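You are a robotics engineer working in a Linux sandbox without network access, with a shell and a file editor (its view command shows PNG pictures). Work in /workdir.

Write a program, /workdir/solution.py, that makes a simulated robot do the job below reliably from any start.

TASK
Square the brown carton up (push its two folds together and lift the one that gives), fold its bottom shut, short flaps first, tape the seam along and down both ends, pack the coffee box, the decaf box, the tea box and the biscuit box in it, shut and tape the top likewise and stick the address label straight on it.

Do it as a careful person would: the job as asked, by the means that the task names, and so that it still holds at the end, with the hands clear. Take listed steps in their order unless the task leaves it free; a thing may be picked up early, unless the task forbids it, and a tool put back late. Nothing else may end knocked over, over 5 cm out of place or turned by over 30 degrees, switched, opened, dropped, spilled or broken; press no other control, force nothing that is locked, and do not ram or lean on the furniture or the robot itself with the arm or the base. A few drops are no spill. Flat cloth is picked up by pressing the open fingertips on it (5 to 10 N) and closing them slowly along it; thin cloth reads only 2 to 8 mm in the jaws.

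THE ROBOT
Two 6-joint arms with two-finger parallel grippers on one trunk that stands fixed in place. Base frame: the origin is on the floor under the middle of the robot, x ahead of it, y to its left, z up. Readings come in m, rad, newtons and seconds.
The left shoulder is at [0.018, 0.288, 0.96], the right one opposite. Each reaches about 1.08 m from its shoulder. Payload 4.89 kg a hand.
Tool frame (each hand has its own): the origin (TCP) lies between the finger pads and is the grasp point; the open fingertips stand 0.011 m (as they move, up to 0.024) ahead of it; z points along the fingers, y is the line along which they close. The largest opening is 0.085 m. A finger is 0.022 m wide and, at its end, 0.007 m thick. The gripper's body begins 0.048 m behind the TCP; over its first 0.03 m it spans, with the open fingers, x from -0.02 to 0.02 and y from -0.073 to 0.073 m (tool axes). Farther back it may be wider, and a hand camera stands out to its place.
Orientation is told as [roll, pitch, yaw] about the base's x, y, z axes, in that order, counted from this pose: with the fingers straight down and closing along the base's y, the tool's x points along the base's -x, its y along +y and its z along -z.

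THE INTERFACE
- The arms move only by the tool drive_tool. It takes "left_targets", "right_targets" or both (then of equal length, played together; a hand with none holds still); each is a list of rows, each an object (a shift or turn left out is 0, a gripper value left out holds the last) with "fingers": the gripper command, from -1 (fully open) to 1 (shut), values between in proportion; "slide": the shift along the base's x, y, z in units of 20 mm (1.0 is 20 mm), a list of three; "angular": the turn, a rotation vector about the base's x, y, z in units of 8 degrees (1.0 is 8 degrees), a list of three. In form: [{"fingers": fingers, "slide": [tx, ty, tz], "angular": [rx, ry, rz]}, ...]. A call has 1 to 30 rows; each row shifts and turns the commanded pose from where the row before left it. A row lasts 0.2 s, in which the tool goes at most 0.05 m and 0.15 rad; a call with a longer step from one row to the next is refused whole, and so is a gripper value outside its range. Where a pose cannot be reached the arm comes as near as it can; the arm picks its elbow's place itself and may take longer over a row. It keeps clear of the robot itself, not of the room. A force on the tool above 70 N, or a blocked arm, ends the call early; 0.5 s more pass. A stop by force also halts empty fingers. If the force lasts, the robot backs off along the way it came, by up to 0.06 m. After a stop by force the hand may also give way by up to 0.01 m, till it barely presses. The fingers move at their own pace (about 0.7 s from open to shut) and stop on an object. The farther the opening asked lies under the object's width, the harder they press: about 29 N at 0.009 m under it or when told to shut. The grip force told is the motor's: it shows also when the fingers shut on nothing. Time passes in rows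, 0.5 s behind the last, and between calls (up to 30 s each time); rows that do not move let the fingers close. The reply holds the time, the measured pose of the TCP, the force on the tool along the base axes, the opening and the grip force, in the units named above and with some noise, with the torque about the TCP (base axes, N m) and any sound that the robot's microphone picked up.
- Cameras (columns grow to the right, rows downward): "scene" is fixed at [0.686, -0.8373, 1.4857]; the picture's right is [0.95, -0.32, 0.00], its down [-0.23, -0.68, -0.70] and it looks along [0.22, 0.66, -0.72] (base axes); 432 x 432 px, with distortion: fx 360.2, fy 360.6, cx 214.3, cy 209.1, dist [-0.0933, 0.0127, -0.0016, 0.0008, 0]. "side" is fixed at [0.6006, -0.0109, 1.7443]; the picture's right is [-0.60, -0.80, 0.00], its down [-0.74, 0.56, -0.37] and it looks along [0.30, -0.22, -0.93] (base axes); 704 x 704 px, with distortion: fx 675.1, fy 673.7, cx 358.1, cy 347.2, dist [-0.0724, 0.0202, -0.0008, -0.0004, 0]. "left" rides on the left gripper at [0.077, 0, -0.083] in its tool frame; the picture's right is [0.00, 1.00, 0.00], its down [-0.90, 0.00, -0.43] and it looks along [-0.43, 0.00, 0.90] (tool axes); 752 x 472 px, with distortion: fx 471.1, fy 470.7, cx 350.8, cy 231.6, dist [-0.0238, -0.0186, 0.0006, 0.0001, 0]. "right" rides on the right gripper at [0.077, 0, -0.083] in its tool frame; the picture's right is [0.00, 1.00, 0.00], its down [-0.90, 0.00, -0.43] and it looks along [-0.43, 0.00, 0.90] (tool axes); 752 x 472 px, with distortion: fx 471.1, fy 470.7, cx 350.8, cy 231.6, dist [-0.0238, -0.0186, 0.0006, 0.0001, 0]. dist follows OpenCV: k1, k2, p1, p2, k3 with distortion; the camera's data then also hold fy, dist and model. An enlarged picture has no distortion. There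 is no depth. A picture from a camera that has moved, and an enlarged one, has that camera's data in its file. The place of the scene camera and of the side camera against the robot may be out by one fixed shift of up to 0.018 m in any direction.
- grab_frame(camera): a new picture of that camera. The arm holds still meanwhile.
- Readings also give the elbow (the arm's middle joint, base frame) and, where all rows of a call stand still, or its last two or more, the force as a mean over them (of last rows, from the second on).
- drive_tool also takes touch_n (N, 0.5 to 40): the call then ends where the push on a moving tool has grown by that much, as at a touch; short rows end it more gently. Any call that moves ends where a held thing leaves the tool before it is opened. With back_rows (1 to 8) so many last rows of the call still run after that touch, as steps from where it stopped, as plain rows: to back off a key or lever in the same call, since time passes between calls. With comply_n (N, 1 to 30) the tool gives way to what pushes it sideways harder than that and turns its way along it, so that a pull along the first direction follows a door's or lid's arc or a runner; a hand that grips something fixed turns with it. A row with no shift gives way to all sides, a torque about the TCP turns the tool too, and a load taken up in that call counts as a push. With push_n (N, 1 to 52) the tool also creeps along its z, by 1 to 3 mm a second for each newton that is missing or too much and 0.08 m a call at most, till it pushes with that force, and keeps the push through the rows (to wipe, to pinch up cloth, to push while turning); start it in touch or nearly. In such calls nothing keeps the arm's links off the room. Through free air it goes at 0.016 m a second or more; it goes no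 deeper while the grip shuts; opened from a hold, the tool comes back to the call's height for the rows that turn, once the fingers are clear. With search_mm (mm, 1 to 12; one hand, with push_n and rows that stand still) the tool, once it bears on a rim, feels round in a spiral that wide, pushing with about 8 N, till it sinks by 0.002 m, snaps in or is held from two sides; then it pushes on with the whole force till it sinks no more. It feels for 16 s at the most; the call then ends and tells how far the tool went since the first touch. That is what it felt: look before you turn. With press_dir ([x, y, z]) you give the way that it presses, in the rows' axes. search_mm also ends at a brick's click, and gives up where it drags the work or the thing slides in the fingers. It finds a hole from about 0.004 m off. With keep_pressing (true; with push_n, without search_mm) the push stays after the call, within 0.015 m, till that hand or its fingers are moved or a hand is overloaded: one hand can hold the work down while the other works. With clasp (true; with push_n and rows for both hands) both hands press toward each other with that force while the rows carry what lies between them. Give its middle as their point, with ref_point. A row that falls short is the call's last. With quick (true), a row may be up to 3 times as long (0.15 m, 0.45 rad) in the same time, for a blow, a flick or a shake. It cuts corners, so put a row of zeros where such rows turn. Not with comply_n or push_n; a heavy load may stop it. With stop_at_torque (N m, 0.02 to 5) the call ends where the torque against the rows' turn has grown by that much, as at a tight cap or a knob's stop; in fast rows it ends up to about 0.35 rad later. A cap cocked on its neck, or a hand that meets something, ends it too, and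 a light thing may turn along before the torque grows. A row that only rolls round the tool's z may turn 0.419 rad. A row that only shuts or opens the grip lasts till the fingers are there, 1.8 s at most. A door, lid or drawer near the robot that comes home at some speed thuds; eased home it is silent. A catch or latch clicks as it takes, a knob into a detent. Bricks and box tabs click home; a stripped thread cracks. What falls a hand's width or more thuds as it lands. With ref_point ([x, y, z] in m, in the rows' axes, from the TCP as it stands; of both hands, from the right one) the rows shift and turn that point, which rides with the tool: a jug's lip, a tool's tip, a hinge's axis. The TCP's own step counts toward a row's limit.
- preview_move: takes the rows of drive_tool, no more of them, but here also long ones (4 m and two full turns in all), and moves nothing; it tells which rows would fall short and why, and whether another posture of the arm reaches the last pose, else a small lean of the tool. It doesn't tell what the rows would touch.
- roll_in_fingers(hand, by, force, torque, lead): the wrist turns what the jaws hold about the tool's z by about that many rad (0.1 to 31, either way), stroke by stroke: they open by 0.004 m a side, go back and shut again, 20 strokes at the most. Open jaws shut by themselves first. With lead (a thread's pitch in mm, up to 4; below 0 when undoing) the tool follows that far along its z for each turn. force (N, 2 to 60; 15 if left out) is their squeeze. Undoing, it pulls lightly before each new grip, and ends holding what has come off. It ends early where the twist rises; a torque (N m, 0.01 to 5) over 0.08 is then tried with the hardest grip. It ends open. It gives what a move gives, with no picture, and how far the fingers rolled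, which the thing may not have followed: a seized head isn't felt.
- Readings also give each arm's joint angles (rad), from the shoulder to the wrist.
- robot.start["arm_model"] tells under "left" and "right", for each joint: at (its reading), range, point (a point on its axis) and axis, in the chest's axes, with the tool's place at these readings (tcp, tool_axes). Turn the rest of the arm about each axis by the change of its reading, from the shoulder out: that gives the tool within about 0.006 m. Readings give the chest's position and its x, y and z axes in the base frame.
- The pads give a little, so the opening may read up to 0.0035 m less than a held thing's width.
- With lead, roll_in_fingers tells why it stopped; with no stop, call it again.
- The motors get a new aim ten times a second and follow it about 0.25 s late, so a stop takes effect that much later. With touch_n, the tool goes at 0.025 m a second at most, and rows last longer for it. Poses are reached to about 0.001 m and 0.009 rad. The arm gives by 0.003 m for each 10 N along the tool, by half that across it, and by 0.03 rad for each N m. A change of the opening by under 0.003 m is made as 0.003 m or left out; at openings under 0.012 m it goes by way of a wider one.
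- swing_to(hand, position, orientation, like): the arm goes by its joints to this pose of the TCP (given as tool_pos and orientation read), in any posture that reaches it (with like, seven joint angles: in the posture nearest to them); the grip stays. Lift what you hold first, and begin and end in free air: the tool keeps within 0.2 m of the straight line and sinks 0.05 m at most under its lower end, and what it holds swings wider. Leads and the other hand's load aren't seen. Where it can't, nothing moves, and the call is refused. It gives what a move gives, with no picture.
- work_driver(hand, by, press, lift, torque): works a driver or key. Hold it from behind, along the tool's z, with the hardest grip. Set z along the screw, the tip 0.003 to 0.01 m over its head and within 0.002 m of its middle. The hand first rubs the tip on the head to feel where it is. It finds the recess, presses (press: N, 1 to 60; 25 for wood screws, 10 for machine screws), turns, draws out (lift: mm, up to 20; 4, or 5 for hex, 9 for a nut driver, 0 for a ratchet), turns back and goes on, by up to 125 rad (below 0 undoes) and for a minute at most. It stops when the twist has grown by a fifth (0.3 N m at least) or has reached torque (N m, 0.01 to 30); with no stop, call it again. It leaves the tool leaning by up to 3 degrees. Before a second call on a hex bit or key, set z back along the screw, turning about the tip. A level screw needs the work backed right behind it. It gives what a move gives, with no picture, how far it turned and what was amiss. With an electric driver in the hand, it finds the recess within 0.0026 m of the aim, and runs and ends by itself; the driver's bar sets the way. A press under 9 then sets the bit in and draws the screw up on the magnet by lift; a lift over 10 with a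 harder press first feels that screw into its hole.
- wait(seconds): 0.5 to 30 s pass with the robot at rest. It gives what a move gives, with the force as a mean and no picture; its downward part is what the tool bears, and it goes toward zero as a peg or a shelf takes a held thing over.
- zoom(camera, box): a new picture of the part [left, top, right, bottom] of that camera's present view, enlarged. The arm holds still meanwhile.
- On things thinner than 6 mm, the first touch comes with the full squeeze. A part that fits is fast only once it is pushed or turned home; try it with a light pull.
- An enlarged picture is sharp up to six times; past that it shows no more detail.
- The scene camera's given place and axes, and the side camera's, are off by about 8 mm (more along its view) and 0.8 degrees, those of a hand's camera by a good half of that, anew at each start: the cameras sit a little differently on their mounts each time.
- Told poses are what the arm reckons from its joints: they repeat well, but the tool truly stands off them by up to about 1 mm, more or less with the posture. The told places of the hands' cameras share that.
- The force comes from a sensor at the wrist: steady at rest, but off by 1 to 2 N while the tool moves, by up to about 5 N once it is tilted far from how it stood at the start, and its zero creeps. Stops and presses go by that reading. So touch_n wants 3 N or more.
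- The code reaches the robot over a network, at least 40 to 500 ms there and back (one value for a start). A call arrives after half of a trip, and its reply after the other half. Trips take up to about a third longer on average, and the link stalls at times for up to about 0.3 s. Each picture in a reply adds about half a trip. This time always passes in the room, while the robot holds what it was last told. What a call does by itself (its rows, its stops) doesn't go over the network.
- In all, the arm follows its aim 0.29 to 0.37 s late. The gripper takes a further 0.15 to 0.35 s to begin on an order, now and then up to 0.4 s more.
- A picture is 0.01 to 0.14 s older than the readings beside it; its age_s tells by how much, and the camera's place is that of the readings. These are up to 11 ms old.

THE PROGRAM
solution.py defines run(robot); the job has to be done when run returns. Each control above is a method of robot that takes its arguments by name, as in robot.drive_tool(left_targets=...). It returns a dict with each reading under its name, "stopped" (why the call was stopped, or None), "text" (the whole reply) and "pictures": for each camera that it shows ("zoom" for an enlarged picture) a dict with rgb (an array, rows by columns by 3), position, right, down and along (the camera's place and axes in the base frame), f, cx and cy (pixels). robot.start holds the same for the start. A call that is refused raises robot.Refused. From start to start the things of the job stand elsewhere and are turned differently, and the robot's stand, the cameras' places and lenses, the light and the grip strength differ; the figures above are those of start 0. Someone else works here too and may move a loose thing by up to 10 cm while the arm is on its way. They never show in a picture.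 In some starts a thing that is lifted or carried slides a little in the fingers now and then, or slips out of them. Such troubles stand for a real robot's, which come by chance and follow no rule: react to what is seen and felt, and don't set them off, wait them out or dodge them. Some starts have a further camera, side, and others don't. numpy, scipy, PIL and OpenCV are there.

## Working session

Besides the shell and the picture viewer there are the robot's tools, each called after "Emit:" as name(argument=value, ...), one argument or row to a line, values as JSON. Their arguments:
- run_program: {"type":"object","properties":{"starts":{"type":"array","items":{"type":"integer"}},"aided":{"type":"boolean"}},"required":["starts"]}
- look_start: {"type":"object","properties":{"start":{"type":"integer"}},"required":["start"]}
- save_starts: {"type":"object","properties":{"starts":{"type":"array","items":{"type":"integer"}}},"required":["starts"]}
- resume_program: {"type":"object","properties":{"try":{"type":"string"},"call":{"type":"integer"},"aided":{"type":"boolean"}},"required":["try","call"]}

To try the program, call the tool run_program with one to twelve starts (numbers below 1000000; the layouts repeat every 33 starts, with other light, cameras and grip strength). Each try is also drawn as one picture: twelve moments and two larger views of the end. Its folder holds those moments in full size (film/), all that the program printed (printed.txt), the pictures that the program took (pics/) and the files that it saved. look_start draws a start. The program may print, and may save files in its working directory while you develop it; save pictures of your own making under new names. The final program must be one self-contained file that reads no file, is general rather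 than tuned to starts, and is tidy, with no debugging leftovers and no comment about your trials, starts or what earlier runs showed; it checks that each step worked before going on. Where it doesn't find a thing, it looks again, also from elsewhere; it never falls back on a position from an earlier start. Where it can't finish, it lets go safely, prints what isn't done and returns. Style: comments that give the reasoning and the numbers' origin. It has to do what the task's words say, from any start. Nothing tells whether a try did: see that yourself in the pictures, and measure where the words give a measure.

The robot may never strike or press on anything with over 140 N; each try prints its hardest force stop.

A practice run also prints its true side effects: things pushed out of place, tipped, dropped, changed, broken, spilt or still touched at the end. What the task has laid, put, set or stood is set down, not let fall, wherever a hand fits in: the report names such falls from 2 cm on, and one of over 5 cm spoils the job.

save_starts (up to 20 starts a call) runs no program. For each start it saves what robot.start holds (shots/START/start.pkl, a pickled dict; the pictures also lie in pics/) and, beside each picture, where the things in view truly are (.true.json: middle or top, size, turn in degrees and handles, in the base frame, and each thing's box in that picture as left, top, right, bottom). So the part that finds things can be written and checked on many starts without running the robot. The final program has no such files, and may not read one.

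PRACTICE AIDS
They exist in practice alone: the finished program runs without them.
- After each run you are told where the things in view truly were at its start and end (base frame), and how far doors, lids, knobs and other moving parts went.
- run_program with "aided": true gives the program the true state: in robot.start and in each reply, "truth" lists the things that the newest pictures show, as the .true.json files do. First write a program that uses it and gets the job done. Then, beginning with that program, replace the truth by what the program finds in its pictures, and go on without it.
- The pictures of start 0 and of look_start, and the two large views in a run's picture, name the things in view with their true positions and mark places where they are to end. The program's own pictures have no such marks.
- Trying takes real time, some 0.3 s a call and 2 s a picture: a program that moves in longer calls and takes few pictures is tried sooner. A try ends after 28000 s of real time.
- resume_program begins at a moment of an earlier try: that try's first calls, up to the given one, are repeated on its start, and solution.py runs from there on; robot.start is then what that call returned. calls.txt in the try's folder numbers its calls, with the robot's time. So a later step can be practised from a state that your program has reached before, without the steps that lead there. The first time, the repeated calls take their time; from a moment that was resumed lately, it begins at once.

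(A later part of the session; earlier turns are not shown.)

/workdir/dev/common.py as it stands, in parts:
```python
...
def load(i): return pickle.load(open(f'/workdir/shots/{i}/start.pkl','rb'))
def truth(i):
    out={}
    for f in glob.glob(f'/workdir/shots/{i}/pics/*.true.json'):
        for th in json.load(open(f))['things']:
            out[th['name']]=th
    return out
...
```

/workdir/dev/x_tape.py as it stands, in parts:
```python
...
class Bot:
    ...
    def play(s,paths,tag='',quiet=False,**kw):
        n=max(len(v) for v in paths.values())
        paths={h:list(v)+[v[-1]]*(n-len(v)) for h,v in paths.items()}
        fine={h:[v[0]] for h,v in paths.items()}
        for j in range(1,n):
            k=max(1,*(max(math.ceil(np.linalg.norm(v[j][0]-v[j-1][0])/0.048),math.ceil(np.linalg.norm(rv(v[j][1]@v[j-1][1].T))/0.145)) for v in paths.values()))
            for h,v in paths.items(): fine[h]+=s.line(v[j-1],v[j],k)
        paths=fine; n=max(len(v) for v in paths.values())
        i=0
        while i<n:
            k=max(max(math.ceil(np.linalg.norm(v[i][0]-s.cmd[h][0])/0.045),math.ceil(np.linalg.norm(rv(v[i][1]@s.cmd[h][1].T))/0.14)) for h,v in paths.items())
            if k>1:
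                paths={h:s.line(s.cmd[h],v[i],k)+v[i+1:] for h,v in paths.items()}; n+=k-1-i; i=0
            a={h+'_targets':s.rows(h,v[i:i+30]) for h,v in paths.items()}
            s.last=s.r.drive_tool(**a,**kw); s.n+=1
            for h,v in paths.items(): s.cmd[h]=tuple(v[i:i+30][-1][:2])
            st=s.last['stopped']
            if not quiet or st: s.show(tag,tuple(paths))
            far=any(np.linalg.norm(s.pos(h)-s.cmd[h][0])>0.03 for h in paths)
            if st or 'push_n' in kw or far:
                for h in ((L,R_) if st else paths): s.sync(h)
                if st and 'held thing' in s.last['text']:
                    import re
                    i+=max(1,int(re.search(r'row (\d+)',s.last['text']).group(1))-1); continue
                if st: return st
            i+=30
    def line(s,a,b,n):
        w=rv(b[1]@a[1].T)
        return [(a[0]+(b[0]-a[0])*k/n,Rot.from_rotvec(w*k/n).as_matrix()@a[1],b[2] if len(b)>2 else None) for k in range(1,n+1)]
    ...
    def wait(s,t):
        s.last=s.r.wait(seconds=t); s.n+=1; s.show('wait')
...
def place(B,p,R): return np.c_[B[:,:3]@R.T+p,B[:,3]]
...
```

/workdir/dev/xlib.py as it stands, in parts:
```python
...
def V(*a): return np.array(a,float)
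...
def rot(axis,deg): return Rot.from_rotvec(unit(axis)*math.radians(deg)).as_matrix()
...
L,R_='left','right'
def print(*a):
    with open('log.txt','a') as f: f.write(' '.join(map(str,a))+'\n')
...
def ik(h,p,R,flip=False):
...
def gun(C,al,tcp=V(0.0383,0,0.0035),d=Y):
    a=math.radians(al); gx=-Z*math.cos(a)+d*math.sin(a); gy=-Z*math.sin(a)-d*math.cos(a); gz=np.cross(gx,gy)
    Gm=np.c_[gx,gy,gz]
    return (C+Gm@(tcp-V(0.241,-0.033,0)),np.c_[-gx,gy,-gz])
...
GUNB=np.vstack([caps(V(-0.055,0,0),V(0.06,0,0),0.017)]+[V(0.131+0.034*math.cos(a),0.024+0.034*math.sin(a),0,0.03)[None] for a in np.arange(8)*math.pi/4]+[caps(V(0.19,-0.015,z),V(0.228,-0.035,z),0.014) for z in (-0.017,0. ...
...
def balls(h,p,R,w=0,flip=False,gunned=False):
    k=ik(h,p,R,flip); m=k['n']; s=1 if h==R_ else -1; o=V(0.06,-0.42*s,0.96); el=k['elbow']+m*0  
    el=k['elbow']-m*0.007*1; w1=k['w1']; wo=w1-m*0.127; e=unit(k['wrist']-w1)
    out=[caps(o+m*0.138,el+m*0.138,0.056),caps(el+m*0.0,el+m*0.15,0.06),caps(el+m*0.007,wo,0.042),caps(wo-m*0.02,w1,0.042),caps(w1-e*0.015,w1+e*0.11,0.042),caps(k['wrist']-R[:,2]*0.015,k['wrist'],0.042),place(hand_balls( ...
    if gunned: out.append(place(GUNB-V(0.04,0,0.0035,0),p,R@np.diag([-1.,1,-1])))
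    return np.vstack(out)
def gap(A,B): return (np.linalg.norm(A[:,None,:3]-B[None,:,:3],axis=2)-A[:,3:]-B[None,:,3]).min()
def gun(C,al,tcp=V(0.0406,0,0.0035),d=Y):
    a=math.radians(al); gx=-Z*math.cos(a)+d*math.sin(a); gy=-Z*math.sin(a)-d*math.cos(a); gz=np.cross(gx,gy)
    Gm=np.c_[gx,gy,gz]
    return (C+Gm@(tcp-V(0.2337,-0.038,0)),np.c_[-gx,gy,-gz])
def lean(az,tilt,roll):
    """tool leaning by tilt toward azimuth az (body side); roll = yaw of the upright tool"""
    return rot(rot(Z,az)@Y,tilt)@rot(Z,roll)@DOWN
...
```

View /workdir/m.png

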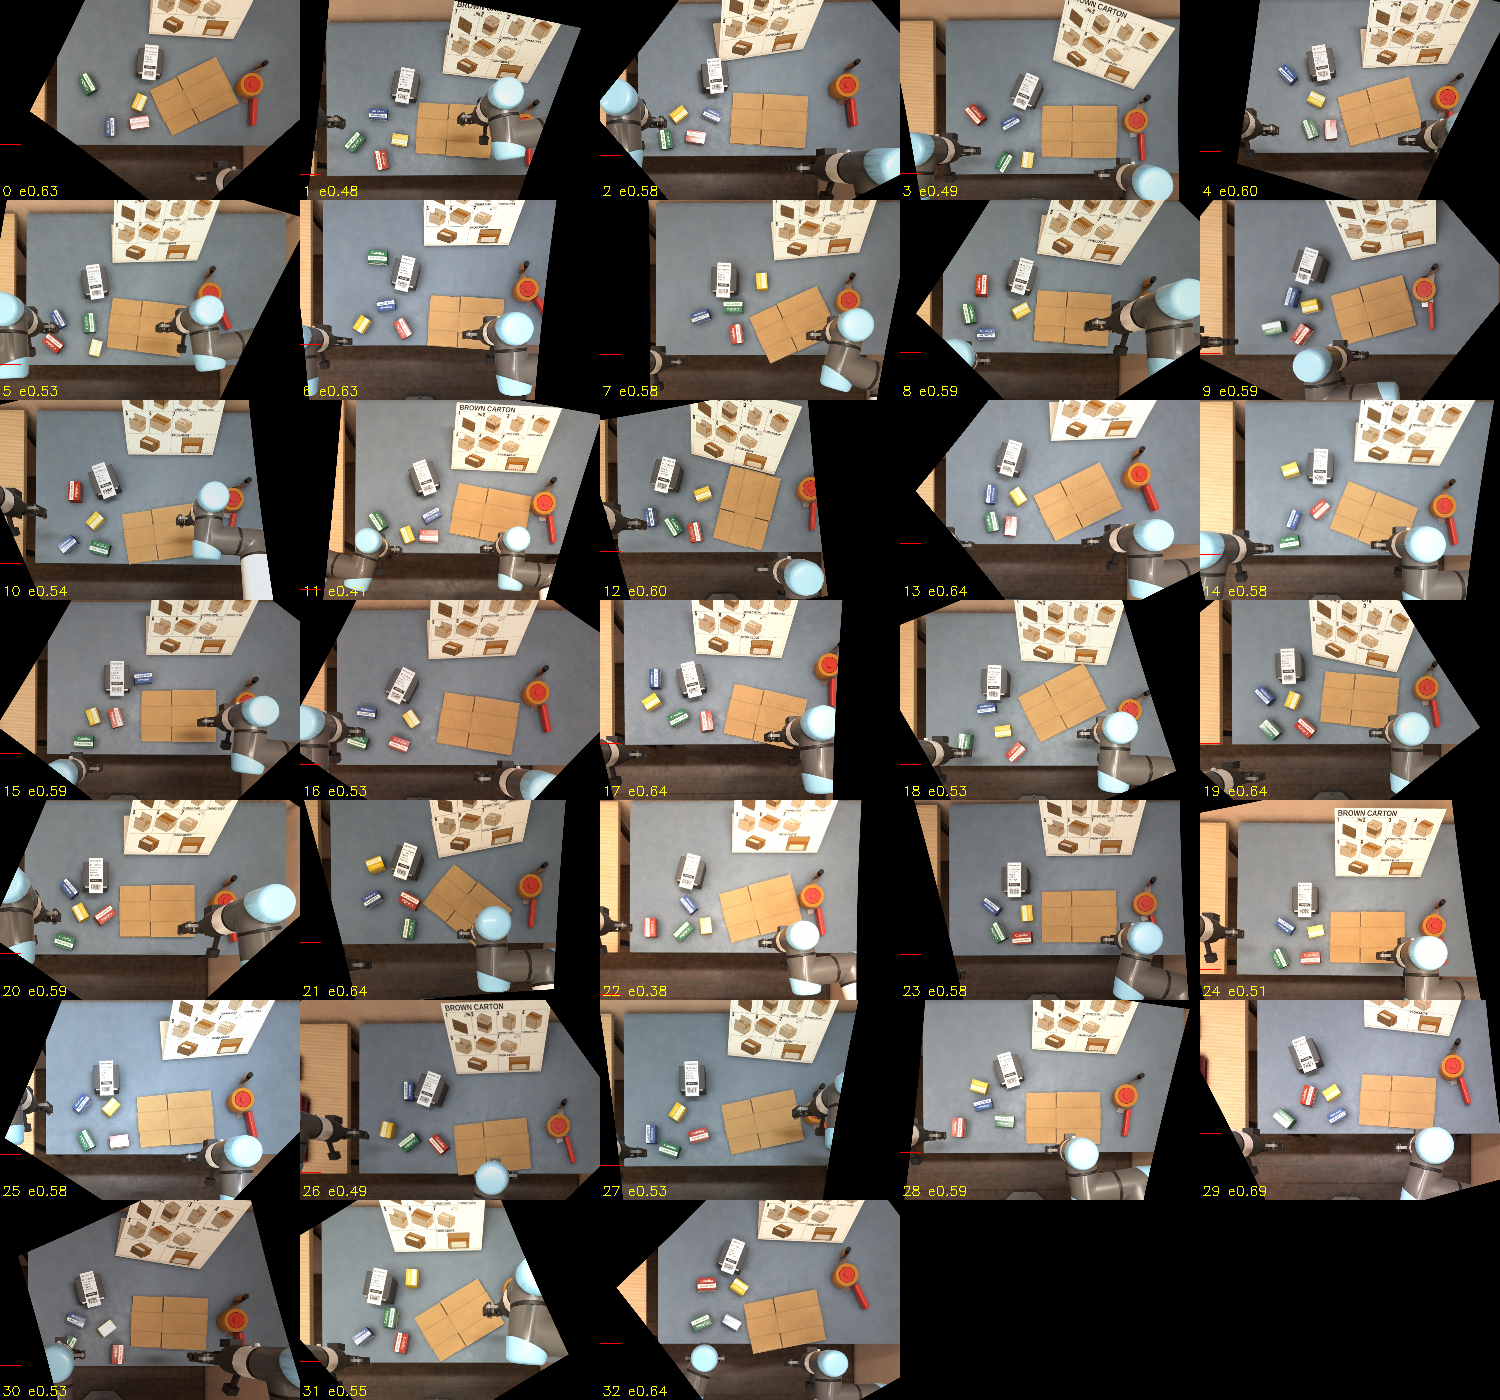

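```bash
cd /workdir
cat > dev/s_tape2.py <<'EOF'
import sys; sys.path.insert(0,'/workdir/dev')
from xlib import *
import builtins; print=builtins.print
from scipy.optimize import minimize
def pen(k): return max(0,0.02-k['slack'])*5+np.maximum(0,np.abs(k['q'][[4,5]])-2.85).sum()*0.1+max(0,0.3-k['q'][4])*0.1+max(0,0.88-k['w1out'][2])
for edge,sy in ((0.48,-0.1),(0.55,-0.2),(0.59,-0.19),(0.635,-0.14),(0.685,-0.08)):
  res=[]
  for gam in (5,12,20):
    F=rot(Z,gam); ex,ey=F[:,0],F[:,1]
    T=V(edge+0.09,sy,0.9205)
    path=[gun(T+ey*y+Z*0.012,a,d=ey) for y,a in ((0,-40),(0.04,-45),(0.08,-48),(0.12,-48))]+[gun(T+ey*0.1255-Z*0.055,-48,d=ey),gun(T+ey*0.16-Z*0.05,-25,d=ey)]
    RB=np.vstack([balls(R_,*g,0.022,False,False) for g in path]); RB=RB[RB[:,1]>sy-0.1]
    GB=np.vstack([balls(R_,*g,0.022,False,True)[-len(GUNB):] for g in path])
    def f(v,out=False):
        y=np.clip(v[0]/1000,-0.1,0.09); R=lean(v[1]+gam,np.clip(v[2],0,62),v[3]+gam); p=T+ex*0.068+ey*y-R[:,2]*0.024
        A=balls(L,p,R); g1,g2=gap(A,RB),gap(A,GB)
        if out: return g1,g2,ik(L,p,R)['slack']
        return -min(g1-0.03,g2,0.035)+pen(ik(L,p,R))+max(0,0.925-(A[:,2]-A[:,3])[-47:-9].min())*0
    best=min((minimize(f,[60,az,55,ro],method='Nelder-Mead',options=dict(maxfev=70,initial_simplex=np.array([60,az,55,ro])+np.vstack([np.zeros(4),np.diag([20,10,-10,20])]))) for az,ro in ((50,-155),(60,-60))),key=lambda r:r.fun)
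    res.append('%s %s'%(np.round(np.array(f(best.x,True))*1000).astype(int),np.round(best.x).astype(int)))
  print(edge,sy,' | '.join(res))
EOF
time python3 dev/s_tape2.py
```

```text
0.48 -0.1 [ 65  34 125] [ 108   42   53 -164] | [ 68  35 132] [  96   36   58 -151] | [ 95  35 172] [ 111   33   58 -159]
0.55 -0.2 [65 35 36] [ 105   46   65 -163] | [66 35 49] [ 107   39   60 -155] | [100  35 119] [  99   42   68 -171]
0.59 -0.19 [66 34 30] [ 103   52   63 -163] | [68 36 25] [  59   43   53 -158] | [100  35  84] [  99   42   68 -171]
0.635 -0.14 [55 29 38] [  98   59   63 -152] | [72 35 21] [ 100   47   64 -163] | [66 35 28] [  96   36   58 -151]
0.685 -0.08 [37  7 34] [ 96  66  62 -72] | [60 31 34] [  91   56   61 -152] | [73 35 27] [ 105   44   74 -164]
real	0m8.518s
user	0m6.407s
sys	0m1.228s
```

```bash
cd /workdir; for r in 017 018; do d=$(ls -d runs/${r}*); n=$(grep -n "^def run" $d/solution.py | cut -d: -f1); tail -n +$n $d/solution.py | head -24; cut -c1-200 $d/log.txt | grep -v "^     >>" | head -22 | sed 's/ w=0.0[0-9]*//g'; done; python3 - <<'EOF'
import sys; sys.path.insert(0,'dev')
from common import *
np.set_printoptions(precision=3,suppress=True)
for i in (0,1,5,12,29,66,1000):
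    s=load(i); print(i,s['chest position'],s['chest axes'][0],s['left_tool_pos'],s['right_tool_pos'],np.array(s['left_orientation']),list(s['pictures']))
m=s['arm_model']['left']; print(m.keys() if isinstance(m,dict) else len(m)); print(str(m)[:900])
t=truth(10); print(t['brown carton'],t['brown carton left wall'],t['label feeder'] if 'label feeder' in t else list(t))
EOF
```

```text
def run(robot):
    b=Bot(robot); b.cams={'side':robot.grab_frame(camera='side')['pictures']['side']}
    P=V(0.72,-0.2,1.15)
    for w,y in ((0.085,Y),(0.0,Y),(0.085,-Z)):
        b.go(right=(P,frame(X,y),w)); b.zoom('side',P-X*0.14,0.2)
    O=V(0.668,-0.135,TZ); F=rot(Z,9); ex,ey=F[:,0],F[:,1]
    def look(): b.zoom('side',O+V(0,0,0.08),0.24); b.tr()
    w=0.05
    pl=edge(O+ey*0.113+Z*0.0032,pusher(L,F,8),w); pr=edge(O-ey*0.268+Z*0.0095,pusher(R_,F,12),w)
    b.go(left=(pl[0]+Z*0.15,pl[1],w),right=(pr[0]+Z*0.25,pr[1],w))
    b.go(left=pl,right=pr,step=0.02)
    b.by(right=ey*0.03,step=0.002,touch_n=5)
    b.by(right=ey*0.005)
    b.by(right=Z*0.012+ey*0.001,step=0.004)
    b.by(left=-ey*0.005,right=ey*0.005,step=0.001); look()
    b.by(left=ey*0.005,right=-ey*0.005+Z*0.005,step=0.001); look()
    A=b.pos(L)+b.ori(L)@V(-0.011,0,tipext(w)); A[2]=TZ; print(A,O+ey*0.11)
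    B=A-ey*0.22+Z*0.0035
    def right(a,rad=0.1485):
        r=math.radians(a); return edge(B+rad*(Z*math.sin(r)-ey*math.cos(r)),pusher(R_,F,12),w)
    def left(a):
        tl=np.interp(a,[40,80],[8,20]); return edge(A-ey*0.001+Z*(0.0002+0.022*math.sin(math.radians(tl))),pusher(L,F,tl),w)
    for a0,a1 in ((13,40),(40,75)):
        b.play({L:[left(a) for a in steps(a0,a1,4)],R_:[right(a) for a in steps(a0,a1,4)]},f'to{a1}'); look()
[1] go t=3.6 | R p=[ 0.7195 -0.2006  1.1495] e=[ 0 -1  0] F=[-0.5 -1.5 -0.3]
[3] go t=5.7 | R p=[ 0.7197 -0.1997  1.1496] e=[0 0 0] F=[-0.4 -0.6  0.3]
[5] go t=9.1 | R p=[ 0.7195 -0.2001  1.149 ] e=[ 0  0 -1] F=[-0.7 -0.5 -0.1]
[7] go t=12.6 | L p=[ 0.6476 -0.0094  0.9124] e=[-1  0  0] F=[-0.7  0.2  0.2] | R p=[ 0.7123 -0.4147  1.0169] e=[ 0  0 -1] F=[ 0.1  0.2 -0.4]
[8] go t=15.9 | L p=[ 0.6481 -0.0089  0.7623] e=[0 1 0] F=[ 0.1 -0.6  0.7] | R p=[ 0.7123 -0.4141  0.7674] e=[0 0 0] F=[ 0.7 -0.2  0. ]
[9] go t=18.5 | R p=[ 0.7096 -0.4009  0.7677] e=[  2 -16   0] F=[ 0.5 -0.6 -1. ]
[10] go t=19.4 | R p=[ 0.7097 -0.3984  0.7676] e=[ 1 -2  0] F=[ 1.4 -7.5 -1. ]
[11] go t=20.9 | R p=[ 0.7094 -0.3979  0.7793] e=[ 1 -3  0] F=[ 1.2 -8.  -1.7]
[12] go t=22.8 | L p=[ 0.6486 -0.0062  0.7628] e=[0 9 1] F=[-2.8 18.3  2.1] | R p=[ 0.7097 -0.3971  0.7806] e=[ 2 -7  1] F=[  4.  -19.1  -0.1]
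   truth: C=[0.667, -0.128, 0.742]y-81.0t0 in=[0.623, -0.134, 0.818]y-81.0tNone baTF=0 baW=173 frBF=0 frTF=0 leBF=0 leTF=0 leW=7 riBF=-0 riW=7
[14] go t=25.2 | L p=[ 0.6478 -0.0059  0.7626] e=[0 4 0] F=[-1.3  7.2  1.6] | R p=[ 0.7093 -0.3972  0.7842] e=[ 1 -2 -1] F=[ 1.8 -6.5 -0.4]
   truth: C=[0.667, -0.128, 0.742]y-81.0t0 in=[0.623, -0.134, 0.819]y-81.0tNone baTF=0 baW=172 frBF=0 frTF=0 leBF=0 leTF=0 leW=8 riBF=-0 riW=8
[ 0.6499 -0.0194  0.74  ] [ 0.6508 -0.0264  0.74  ]
[16] to40 t=27.7 | L p=[ 0.6472 -0.003   0.7619] e=[-1  4  0] F=[-0.5  4.7  0.3] | R p=[ 0.7056 -0.3655  0.8566] e=[ 1 -2  0] F=[ 2.3 -3.8 -0.4]
   truth: C=[0.667, -0.126, 0.743]y-81.0t0 in=[0.622, -0.132, 0.819]y-81.0tNone baTF=0 baW=142 frTF=0 leBF=0 leTF=0 leW=38 riBF=-0 riTF=-0 riW=38
[18] to75 t=30.6 | L p=[ 0.6467 -0.0007  0.7633] e=[-1  3  0] F=[-0.2  3.2 -0.7] | R p=[ 0.6937 -0.2906  0.906 ] e=[ 1 -1  1] F=[ 0.5 -3.4  3. ]
   truth: C=[0.667, -0.128, 0.744]y-81.0t1 in=[0.623, -0.136, 0.821]y-81.0tNone baBF=0 baTF=0 baW=104 leBF=0 leTF=0 leW=76 riBF=-0 riTF=-0 riW=76
[20] go t=31.6 | L p=[0.6441 0.0083 0.7735] e=[-2  2  0] F=[ 0.2  1.5 -1. ]
[21] go t=33.7 | L p=[0.6212 0.1634 0.9907] e=[0 2 1] F=[ 0.8  0.2 -0.4]
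[22] to100 t=36.0 | R p=[ 0.6837 -0.2263  0.9065] e=[ 1  0 -1] F=[ 0.6 -0.9 -0.5]
   truth: C=[0.65, -0.056, 0.764]y-81.0t12 in=[0.608, -0.078, 0.839]y-81.0tNone baBF=0 baTF=0 baW=159 frBF=0 frTF=1 leTF=0 leW=21 riBF=-0 riW=21
[24] to125 t=38.5 | R p=[ 0.6743 -0.168   0.8824] e=[ 1 -1 -1] F=[ 0.7 -0.6 -0.3]
def run(robot):
    b=Bot(robot); b.cams={'side':robot.grab_frame(camera='side')['pictures']['side']}
    O=V(0.668,-0.135,TZ); F=rot(Z,9); ex,ey=F[:,0],F[:,1]; w=0.05
    def look(): b.zoom('side',O+V(0,0,0.08),0.24); b.tr()
    A=V(0.6499,-0.0194,0.74); B=A-ey*0.22+Z*0.0035
    def right(a,rad=0.146):
        r=math.radians(a); return edge(B+rad*(Z*math.sin(r)-ey*math.cos(r)),pusher(R_,F,12),w)
    def left(a):
        tl=np.interp(a,[75,95],[20,32]); return edge(A+ey*0.002+Z*(0.0002+0.022*math.sin(math.radians(tl))),pusher(L,F,tl),w)
    b.play({L:[left(a) for a in steps(76,92,3)],R_:[right(a) for a in steps(76,92,3)]},f'to92'); look()
    b.by(left=ey*0.01+Z*0.01); b.go(left=(O+ey*0.3+Z*0.25,)); look()
    for a0,a1 in ((92,110),(110,130),(130,150),(150,100),(100,60)):
        b.play({R_:[right(a) for a in steps(a0,a1,4)]},f'to{a1}'); look()
    b.by(right=-ey*0.03+Z*0.03); b.wait(3); look()
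[1] to92 t=33.0 | L p=[0.6462 0.002  0.7642] e=[0 0 1] F=[-1.2  2.2 -1.2] | R p=[ 0.6862 -0.2465  0.9117] e=[0 0 4] F=[ 0.6 -1.5 12.3]
   truth: C=[0.667, -0.128, 0.747]y-81.0t3 in=[0.623, -0.138, 0.823]y-81.0tNone baBF=0 baTF=0 baW=86 leBF=0 leTF=0 leW=94 riBF=-0 riTF=-0 riW=94
[3] go t=34.1 | L p=[0.6446 0.0108 0.7744] e=[ 0 -1  1] F=[ 0.  -0.9 -0.1]
[4] go t=36.2 | L p=[0.6205 0.1604 0.9903] e=[-1 -1  0] F=[0.  0.2 0. ]
   truth: C=[0.667, -0.127, 0.742]y-81.0t0 in=[0.623, -0.134, 0.818]y-81.0tNone baBF=0 baTF=0 baW=88 frBF=0 frTF=0 leW=92 riBF=-0 riTF=-0 riW=92
[6] to110 t=38.2 | R p=[ 0.6786 -0.2002  0.9037] e=[0 2 5] F=[ 0.3  3.8 15.1]
   truth: C=[0.667, -0.128, 0.742]y-81.0t0 in=[0.623, -0.135, 0.818]y-81.0tNone baBF=0 baTF=0 baW=70 frBF=0 frTF=0 leW=110 riBF=-0 riTF=-0 riW=110
[8] to130 t=39.9 | R p=[ 0.674  -0.1731  0.8833] e=[  2 -14  10] F=[ 0.8 -1.3  0.3]
   truth: C=[0.666, -0.125, 0.742]y-81.0t0 in=[0.622, -0.132, 0.818]y-81.0tNone baBF=0 baTF=0 baW=56 frBF=0 frTF=0 leW=124 riBF=-0 riTF=-0 riW=124
[10] to150 t=42.2 | R p=[ 0.6681 -0.1276  0.841 ] e=[ 1 -1  7] F=[ 0.3 -5.5 14.7]
   truth: C=[0.664, -0.079, 0.742]y-82.0t0 in=[0.619, -0.085, 0.818]y-82.0tNone baBF=0 baTF=0 baW=45 frBF=0 frTF=0 leW=135 riBF=0 riTF=-0 riW=135
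[12] to100 t=43.6 | R p=[ 0.6692 -0.1422  0.8566] e=[-14  84 -49] F=[ 1.1 -0.5 -0.5]
   truth: C=[0.663, -0.069, 0.742]y-81.0t0 in=[0.618, -0.076, 0.818]y-81.0tNone baBF=0 baTF=0 baW=59 frBF=0 frTF=0 leW=121 riBF=0 riTF=-0 riW=121
0 [0.0, 0.0, 0.9601] [1.0, 0.0, 0.0] [0.5463, 0.1265, 1.0296] [0.5157, -0.308, 1.0221] [0.    0.    0.002] ['scene', 'right', 'left', 'side']
1 [-0.0001, -0.0, 0.9599] [1.0, -0.0002, 0.0] [0.6441, 0.3242, 1.0664] [0.6697, -0.197, 1.0002] [0. 0. 0.] ['scene', 'right', 'left', 'side']
5 [-0.0001, -0.0, 0.96] [1.0, -0.0002, 0.0] [0.6396, 0.3078, 1.0572] [0.6574, -0.1815, 0.9816] [0. 0. 0.] ['scene', 'right', 'left', 'side']
12 [0.0, 0.0, 0.9602] [1.0, -0.0002, 0.0] [0.6659, 0.3007, 1.0746] [0.5279, -0.1888, 1.0244] [0. 0. 0.] ['scene', 'right', 'left', 'side']
29 [0.0001, 0.0, 0.9602] [1.0, 0.0, 0.0] [0.6058, 0.1008, 1.0316] [0.5979, -0.4184, 1.0718] [0. 0. 0.] ['scene', 'right', 'left', 'side']
66 [0.0002, -0.0002, 0.9599] [1.0, -0.0002, 0.0] [0.5354, 0.1652, 0.9804] [0.5557, -0.3444, 1.0503] [0. 0. 0.] ['scene', 'right', 'left', 'side']
1000 [-0.0001, 0.0, 0.9599] [1.0, -0.0002, 0.0] [0.6973, 0.2583, 0.9927] [0.5084, -0.2358, 1.0769] [ 0.    -0.002  0.   ] ['scene', 'right', 'left', 'side']
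dict_keys(['at', 'range', 'point', 'axis', 'slides', 'tcp', 'tool_axes'])
{'at': [0.04294, 0.40788, 0.0, 1.46189, 1.87099, 1.5701, 0.04259], 'range': [[-2.96706, 2.96706], [-1.65806, 1.95477], [0.0, 0.0], [0.03491, 2.86234], [-1.15192, 4.76475], [-2.96706, 2.96706], [-3.05433, 3.05433]], 'point': [[0.06, 0.42, 0.0], [0.0541, 0.2821, 0.0], [0.0541, 0.2821, 0.0], [0.2281, 0.4058, 0.3901], [0.6024, 0.3897, 0.2747], [0.5969, 0.2628, 0.2747], [0.697, 0.2585, 0.1748]], 'axis': [[0.0, 0.0, -1.0], [0.0429, 0.9991, 0.0], [0.0, 0.0, 0.0], [0.0429, 0.9991, 0.0], [-0.0429, -0.9991, 0.0], [0.9991, -0.0429, 0.0012], [-0.0012, 0.0008, 1.0]], 'slides': [False, False, False, False, False, False, False], 'tcp': [0.6971, 0.2584, 0.0328], 'tool_axes': [[-1.0, 0.0003, -0.0012], [0.0003, 1.0, -0.0008], [0.0012, -0.0008, -1.0]]}
{'name': 'brown carton', 'centre': [0.668, -0.135, 0.742], 'size': [0.22, 0.101, 0.004], 'yaw': -81.0, 'tilt': 0, 'foot_top_z': [0.74, 0.743], 'box': [-59, 94, -33, 149]} {'name': 'brown carton left wall', 'centre': [0.662, -0.101, 0.748], 'moves': 'turns', 'axis': [-0.99, -0.15, 0.0], 'pivot': [0.674, -0.175, 0.749], 'now': 2.0, 'shut_open': [90.0, 0.0], 'box': [-59, 103, -40, 146]} ['brown carton', 'coffee box', 'brown carton inside', 'decaf box', 'tea box', 'biscuit box', 'address label', 'brown carton back wall', 'brown carton right wall', 'brown carton back bottom flap', 'brown carton right bottom flap', 'brown carton back top flap', 'brown carton front bottom flap', 'brown carton left wall', 'brown carton front top flap', 'brown carton left bottom flap']
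```

```bash
cd /workdir; mkdir -p src; cat > src/a_geometry.py <<'EOF'
"""Square a flat carton, tape its bottom, pack four boxes, tape its top and label it.

Lengths are in metres, angles in degrees unless a name says otherwise, forces in newtons.
Everything is found with the two hand cameras and by touch. The carton is worked at the
bench's near edge, where both arms reach it. In the carton's own axes x points away from
the robot across the seam, y to the left along the seam and z up from the bench.
"""
import itertools
import math
import re
from collections import namedtuple

import cv2
import numpy as np
from scipy.spatial.transform import Rotation

X, Y, Z = np.eye(3)
LEFT, RIGHT = "left", "right"
HANDS = (LEFT, RIGHT)
SIDE = {LEFT: 1, RIGHT: -1}
OTHER = {LEFT: RIGHT, RIGHT: LEFT}

# The carton, as measured on it. Its creases turn about the card's inner face.
CARD = 0.0035
HALF_LONG, HALF_WIDE = 0.11, 0.075      # half the inner length and width
LONG_HINGE, SHORT_HINGE = 0.051, 0.047  # flap creases, from the middle of the walls
FLAP = 0.075
HALF_TUBE = LONG_HINGE + FLAP           # middle of the walls to the edge of an open flap
HALF_SHUT = LONG_HINGE + CARD           # middle of the walls to the outside of a shut end
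HALF_FLAT = HALF_LONG + HALF_WIDE       # middle of the flat carton to either fold

# The goods (length, width, height), in the order in which the task names them.
BOXES = {"coffee": (0.090, 0.056, 0.042), "decaf": (0.090, 0.056, 0.042),
         "tea": (0.075, 0.052, 0.040), "biscuit": (0.085, 0.048, 0.038)}

# The tape gun, lying on its side: x from the handle's middle to the nose, z up.
GUN_GRIP = np.array([0.040, 0.0, 0.0325])      # close to the roll, so that it hangs level
GUN_ROLLER = np.array([0.233, -0.0335, 0.029])
ROLLER_RADIUS = 0.012
HANDLE_WIDTH = 0.022

# The label lies on the feeder and overhangs its front.
LABEL_LONG, LABEL_WIDE, LABEL_HEIGHT = 0.160, 0.062, 0.075


class Trouble(Exception):
    """A step went wrong in a way that the step itself cannot mend."""


class Dropped(Trouble):
    """What a hand carried has left its fingers."""


def vec(*values):
    return np.array(values, float)


def unit(v):
    return np.asarray(v, float) / np.linalg.norm(v)


def sin(degrees):
    return np.sin(np.radians(degrees))


def cos(degrees):
    return np.cos(np.radians(degrees))


def rot(axis, degrees):
    return Rotation.from_rotvec(unit(axis) * math.radians(degrees)).as_matrix()


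def rotvec(matrix):
    return Rotation.from_matrix(matrix).as_rotvec()


def wrap(degrees, period=360):
    return (degrees + period / 2) % period - period / 2


def span(first, last, step):
    """Evenly spaced values from first to last, no farther apart than step."""
    return np.linspace(first, last, int(abs(last - first) / step) + 2)


# A hand's TCP, its axes (columns) and its opening; an opening of None holds the last one.
Pose = namedtuple("Pose", "p R w", defaults=[None])
DOWN = np.diag([-1.0, 1.0, -1.0])  # fingers down, closing along y, camera toward the robot
OPEN = 0.085
HALF_FINGER = 0.011


def tip_length(opening):
    """How far the fingertips stand ahead of the TCP; they advance as they close."""
    return float(np.interp(opening, [0.02, 0.04, 0.06, OPEN], [0.0241, 0.0224, 0.019, 0.011]))


def tip_at(point, axes, opening, across=0.0):
    """The pose that puts the fingers' end (shifted along the tool's x) on a point."""
    return Pose(point - axes @ vec(across, 0, tip_length(opening)), axes, opening)


def moved(pose, shift):
    return pose._replace(p=pose.p + shift)


def lean(toward, tilt, spin=0.0):
    """Axes of a hand spun about the vertical, its wrist then tilted toward a heading."""
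    return rot(rot(Z, toward) @ Y, tilt) @ rot(Z, spin) @ DOWN


class Place:
    """A point on the bench and a heading: the axes of a thing that stands there."""

    def __init__(self, origin, yaw):
        self.origin, self.yaw = np.asarray(origin, float), float(yaw)
        self.axes = rot(Z, yaw)

    def at(self, x=0.0, y=0.0, z=0.0):
        return self.origin + self.axes @ vec(x, y, z)

    def points(self, local):
        return self.origin + np.asarray(local) @ self.axes.T

    def local(self, points):
        return (np.asarray(points) - self.origin) @ self.axes

    def pose(self, local):
        return Pose(self.points(local.p), self.axes @ local.R, local.w)

    def shifted(self, x=0.0, y=0.0, turn=0.0):
        return Place(self.at(x, y), self.yaw + turn)

    def toward(self, other, share, turn_share=None):
        turn = wrap(other.yaw - self.yaw) * (share if turn_share is None else turn_share)
        return Place(self.origin + (other.origin - self.origin) * share, self.yaw + turn)

    def near(self, other, distance, angle, period=360):
        return (np.linalg.norm(self.origin - other.origin) < distance
                and abs(wrap(self.yaw - other.yaw, period)) < angle)


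class Block:
    """A box-shaped obstacle, given by two opposite corners in the axes of a place."""

    def __init__(self, place, low, high):
        self.place, self.low, self.high = place, np.asarray(low, float), np.asarray(high, float)

    def gap(self, balls):
        """The least distance to any of the balls (rows of x, y, z, radius)."""
        p = self.place.local(balls[:, :3])
        outside = np.maximum(self.low - p, p - self.high)
        distance = np.linalg.norm(np.maximum(outside, 0), axis=1) + np.minimum(outside.max(1), 0)
        return float((distance - balls[:, 3]).min())

    def outline(self, height=0.01):
        """Points round its foot, as balls of no size, to measure gaps on the bench."""
        (x0, y0), (x1, y1) = self.low[:2], self.high[:2]
        ring = [(x, y) for x in span(x0, x1, 0.02) for y in (y0, y1)]
        ring += [(x, y) for y in span(y0, y1, 0.02) for x in (x0, x1)]
        points = self.place.points([(x, y, height) for x, y in ring])
        return np.c_[points, np.zeros(len(ring))]


def centred_block(place, length, width, height):
    return Block(place, (-length / 2, -width / 2, 0), (length / 2, width / 2, height))


EOF
cat > src/b_arms.py <<'EOF'
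# ---------------------------------------------------------------- the arms

# Link lengths, first-joint positions and joint ranges (rad) from the robot's arm model.
UPPER_ARM, FOREARM, WRIST_OFFSET, WRIST, TOOL = 0.4254, 0.392, 0.134, 0.1, 0.242
SHOULDER = {hand: vec(0.06, 0.42 * SIDE[hand], 0.96) for hand in HANDS}
JOINT_LOW = vec(-2.95, -1.64, 0.05, -1.13, 0.15, -2.95)  # the wrist stays off its singularity
JOINT_HIGH = vec(2.95, 1.94, 2.84, 4.74, 2.95, 2.95)
GIVE = 0.0004  # metres that a pressing hand and the carton give for each newton

Posture = namedtuple("Posture", "q slack elbow bend wrist normal")


def posture(hand, pose):
    """Joint angles (rad), spare reach and link positions of the elbow-up arm at a pose."""
    s = -SIDE[hand]
    z = pose.R[:, 2]
    wrist = pose.p - TOOL * z - SHOULDER[hand]
    heading = (math.atan2(wrist[1], wrist[0])
               - s * math.asin(min(1.0, WRIST_OFFSET / math.hypot(wrist[0], wrist[1]))))
    out = vec(math.cos(heading), math.sin(heading), 0)
    normal = s * np.cross(Z, out)
    q5 = math.acos(np.clip(z @ normal, -1, 1))
    pitch = math.atan2(-z @ out, -z[2])
    link = math.cos(pitch) * out - math.sin(pitch) * Z
    bend = wrist - WRIST * link
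    reach = math.hypot(bend @ out, bend[2])
    q3 = math.acos(np.clip((reach ** 2 - UPPER_ARM ** 2 - FOREARM ** 2) / (2 * UPPER_ARM * FOREARM), -1, 1))
    q2 = math.atan2(bend @ out, bend[2]) - math.atan2(FOREARM * math.sin(q3), UPPER_ARM + FOREARM * math.cos(q3))
    q4 = (q2 + q3 - pitch + 1.337) % (2 * math.pi) - 1.337
    q6 = s * math.atan2(-pose.R[:, 0] @ np.cross(z, link), -pose.R[:, 0] @ link)
    elbow = UPPER_ARM * (math.sin(q2) * out + math.cos(q2) * Z)
    return Posture(vec(s * heading, q2, q3, q4, q5, q6), UPPER_ARM + FOREARM - reach,
                   elbow + SHOULDER[hand], bend + SHOULDER[hand], wrist + SHOULDER[hand], normal)


def pose_from_joints(hand, q, opening=None):
    s = -SIDE[hand]
    out = vec(math.cos(s * q[0]), math.sin(s * q[0]), 0)
    normal = s * np.cross(Z, out)
    pitch = q[1] + q[2] - q[3]
    link = math.cos(pitch) * out - math.sin(pitch) * Z
    wrist = (SHOULDER[hand] + WRIST * link + WRIST_OFFSET * normal
             + UPPER_ARM * (math.sin(q[1]) * out + math.cos(q[1]) * Z)
             + FOREARM * (math.sin(q[1] + q[2]) * out + math.cos(q[1] + q[2]) * Z))
    z = normal * math.cos(q[4]) - (math.sin(pitch) * out + math.cos(pitch) * Z) * math.sin(q[4])
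    x = -math.cos(q[5]) * link - math.sin(s * q[5]) * np.cross(z, link)
    return Pose(wrist + TOOL * z, np.c_[x, np.cross(z, x), z], opening)


def in_reach(hand, pose, spare=0.012):
    arm = posture(hand, pose)
    return arm.slack > spare and bool(np.all(arm.q > JOINT_LOW) and np.all(arm.q < JOINT_HIGH))


def leaning_to_reach(hand, points, axes, opening, most=45):
    """The axes, tilted toward the shoulder no more than it takes to reach all the points."""
    back = SHOULDER[hand] - np.mean(points, axis=0)
    for tilt in range(0, most + 1, 3):
        tilted = rot(np.cross(Z, back), tilt) @ axes
        if all(in_reach(hand, tip_at(point, tilted, opening)) for point in points):
            return tilted
    raise Trouble(f"the {hand} arm does not reach {np.round(points[0], 2)}")


def rod(start, end, radius):
    """A row of balls that stands for a rounded rod."""
    count = int(np.linalg.norm(np.subtract(end, start)) / (0.8 * radius)) + 2
    return np.c_[np.linspace(start, end, count), np.full(count, radius)]


def placed(balls, origin, axes):
    return np.c_[balls[:, :3] @ axes.T + origin, balls[:, 3]]


def hand_balls(opening):
    """The gripper with its camera, in the tool's axes."""
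    tip = tip_length(opening)
    parts = [rod((0, 0, -0.23), (0, 0, -0.1), 0.04), rod((0, -0.02, -0.07), (0, 0.02, -0.07), 0.022),
             [(0.08, 0, -0.102, 0.026)], rod((-0.042, 0, -0.11), (-0.042, 0, -0.095), 0.017)]
    knuckle = np.interp(opening, [0, OPEN], [0.043, 0.056])
    for s in (1, -1):
        parts += [rod((0, s * knuckle, -0.08), (0, s * knuckle, -0.055), 0.02),
                  rod((0, s * knuckle, -0.05), (0, s * (opening / 2 + 0.014), tip - 0.047), 0.017),
                  rod((0, s * (opening / 2 + 0.004), tip - 0.04), (0, s * (opening / 2 + 0.003), tip - 0.009), 0.009)]
    return np.vstack(parts)


def arm_balls(hand, pose, load=None):
    """The whole arm at a pose, with what it carries (balls in the tool's axes)."""
    arm = posture(hand, pose)
    inward, link = arm.normal, (arm.wrist - arm.bend) / WRIST
    forearm_end = arm.bend - 0.127 * inward
    gripper = hand_balls(pose.w) if load is None else np.vstack([hand_balls(pose.w), load])
    return np.vstack([rod(SHOULDER[hand] + 0.138 * inward, arm.elbow + 0.138 * inward, 0.056),
                      rod(arm.elbow, arm.elbow + 0.15 * inward, 0.06), rod(arm.elbow, forearm_end, 0.044),
                      [(*forearm_end, 0.066)], rod(forearm_end, arm.bend, 0.044),
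                      rod(arm.bend - 0.025 * link, arm.wrist + 0.015 * link, 0.046),
                      placed(gripper, pose.p, pose.R)])


def ball_gap(first, second):
    distance = np.linalg.norm(first[:, None, :3] - second[None, :, :3], axis=2)
    return float((distance - first[:, 3:] - second[:, 3]).min())


class Arms:
    """Drives both hands through absolute poses and keeps track of what the robot was told."""

    def __init__(self, robot):
        self.robot, self.reply = robot, robot.start
        self.aim = {hand: self.pose(hand)._replace(w=OPEN) for hand in HANDS}
        self.load = dict.fromkeys(HANDS)  # balls of what each hand carries
        self.pressing = {}                # hands that are to keep bearing on the work
        self.heard = ""

    def pose(self, hand):
        turn = Rotation.from_euler("xyz", self.reply[f"{hand}_orientation"]).as_matrix()
        return Pose(np.array(self.reply[f"{hand}_tool_pos"]), turn @ DOWN, self.opening(hand))

    def force(self, hand):
        return np.array(self.reply[f"{hand}_wrist_force"])

    def opening(self, hand):
        return self.reply[f"{hand}_gripper_width"]

    def steady_force(self, hand):
        """The force as a mean over a moment of rest."""
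        self.reply = self.robot.wait(seconds=0.6)
        return self.force(hand)

    def follow(self, paths, step=0.04, turn=7.0, touch=None):
        """Drive hands through lists of poses together. Tells whether a touch ended it.

        step and turn are the most that one row (0.2 s) may go, so they set the speed.
        """
        for hand in paths:
            self.pressing.pop(hand, None)
        count = max(map(len, paths.values()))
        paths = {hand: list(path) + [path[-1]] * (count - len(path)) for hand, path in paths.items()}
        rows = self._split(paths, step, turn)
        interruptions = 0
        while rows:
            batch, rows = rows[:30], rows[30:]
            stop = self._send(batch, touch)
            if stop is None:
                continue
            if "force on the tool changed" in stop:
                self._press_again()
                return True
            # Two parted fingers that leave a surface are reported as having lost something.
            interruptions += 1
            if "held thing" not in stop or interruptions > 5:
                raise Trouble(stop)
            self._press_again()
            rest = batch[int(re.search(r"row (\d+)", stop).group(1)) - 1:] + rows or batch[-1:]
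            rows = self._split({hand: [row[hand] for row in rest] for hand in paths}, step, turn)
        return False

    def go(self, hand, pose, **how):
        return self.follow({hand: [pose]}, **how)

    def shift(self, hand, by, **how):
        return self.go(hand, moved(self.aim[hand], by), **how)

    def grip(self, hand, opening):
        self.go(hand, self.aim[hand]._replace(w=opening))
        return self.opening(hand)

    def feel(self, hand, by, force=4.0):
        """Move slowly until something is touched; gives the pose there, or None."""
        return self.aim[hand] if self.shift(hand, by, step=0.004, touch=force) else None

    def press(self, hand, pose):
        """Bear on the work at a pose that lies a little within it, until told otherwise."""
        self.go(hand, pose, step=0.006)
        self.pressing[hand] = self.aim[hand]

    def _press_again(self):
        """A stop makes both arms yield, so a hand that was pressing has to lean in again."""
        if self.pressing:
            self._send([dict(self.pressing)], None)

    def _split(self, paths, step, turn):
        rows, last = [], {hand: self.aim[hand] for hand in paths}
        for goal in zip(*paths.values()):
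            goal = {hand: pose if pose.w is not None else pose._replace(w=last[hand].w)
                    for hand, pose in zip(paths, goal)}
            shifts = {hand: goal[hand].p - last[hand].p for hand in paths}
            turns = {hand: rotvec(goal[hand].R @ last[hand].R.T) for hand in paths}
            count = max(1, *(math.ceil(max(np.linalg.norm(shifts[hand]) / step,
                                           np.linalg.norm(turns[hand]) / math.radians(turn))) for hand in paths))
            for share in np.arange(1, count + 1) / count:
                rows.append({hand: Pose(last[hand].p + shifts[hand] * share,
                                        Rotation.from_rotvec(turns[hand] * share).as_matrix() @ last[hand].R,
                                        goal[hand].w) for hand in paths})
            last = goal
        return rows

    def _send(self, batch, touch):
        """One call of the robot. Gives the reason why it ended early, or None."""
        call = {} if touch is None else {"touch_n": touch}
        for hand in batch[0]:
            targets = call[f"{hand}_targets"] = []
            for row in batch:
                last, pose = self.aim[hand], row[hand]
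                targets.append({"slide": ((pose.p - last.p) / 0.02).tolist(),
                                "angular": (np.degrees(rotvec(pose.R @ last.R.T)) / 8).tolist()})
                if pose.w != last.w:
                    targets[-1]["fingers"] = 1 - 2 * pose.w / OPEN
                self.aim[hand] = pose
        self.reply = self.robot.drive_tool(**call)
        lines = self.reply["text"].splitlines()
        self.heard += " ".join(line for line in lines if line.startswith("heard"))
        stop = next((line for line in lines if line.startswith("stopped") or "short" in line), None)
        if stop:
            for hand in HANDS if self.reply["stopped"] else batch[0]:
                self.aim[hand] = self.pose(hand)._replace(w=self.aim[hand].w)
        for hand in HANDS:
            if self.load[hand] is not None and stop and "held thing" in stop and f"({hand}" in stop:
                self.load[hand] = None
                raise Dropped(f"the {hand} hand lost what it held")
        return stop

    def route(self, hand, goal, obstacles, margin=0.012):
        """Poses that lead to the goal clear of the obstacles and the other arm, or None.

        The joints move evenly from pose to pose, which keeps them within their ranges. Where
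        the direct way is blocked, both ends are lifted, and then also drawn toward the shoulder.
        """
        start = self.aim[hand]
        goal = goal if goal.w is not None else goal._replace(w=start.w)
        other = arm_balls(OTHER[hand], self.aim[OTHER[hand]], self.load[OTHER[hand]])
        widest = max(start.w, goal.w) if self.load[hand] is None else self.opening(hand)

        def gaps(pose):
            balls = arm_balls(hand, pose._replace(w=widest), self.load[hand])
            return vec(ball_gap(balls, other) - 0.02, *(block.gap(balls) for block in obstacles))

        def between(first, second):
            q0, q1 = posture(hand, first).q, posture(hand, second).q
            count = int(max(np.abs(q1 - q0).max() / 0.08, np.linalg.norm(second.p - first.p) / 0.03)) + 1
            return [pose_from_joints(hand, q, goal.w) for q in np.linspace(q0, q1, count + 1)[1:]]

        def raised(pose, height, drawn):
            point = pose.p + drawn * unit((SHOULDER[hand] - pose.p) * (1, 1, 0))
            point[2] = max(point[2], height)
            axes = leaning_to_reach(hand, [point + pose.R[:, 2] * tip_length(goal.w)], pose.R, goal.w)
            return Pose(point, axes, goal.w)

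        if not in_reach(hand, goal, 0.004):
            return None
        # An end that already lies closer than the margin may keep that distance.
        needed = np.minimum(margin, np.minimum(gaps(start), gaps(goal)) - 0.003)
        low = min(start.p[2], goal.p[2])
        for drawn, lift in itertools.product((0, 0.12, 0.25), (0, 0.05, 0.1, 0.16, 0.22, 0.3, 0.38)):
            try:
                stops = [start, raised(start, low + lift, 0), raised(start, low + lift, drawn),
                         raised(goal, low + lift, drawn), raised(goal, low + lift, 0), goal]
            except Trouble:
                continue
            path = [pose for first, second in zip(stops, stops[1:])
                    if np.linalg.norm(first.p - second.p) > 1e-6 or not np.allclose(first.R, second.R)
                    for pose in between(first, second)]
            if all(np.all(gaps(pose) >= needed) for pose in path):
                return path[:-1] + [goal]
        return None


EOF
```

```text
(no output)
```

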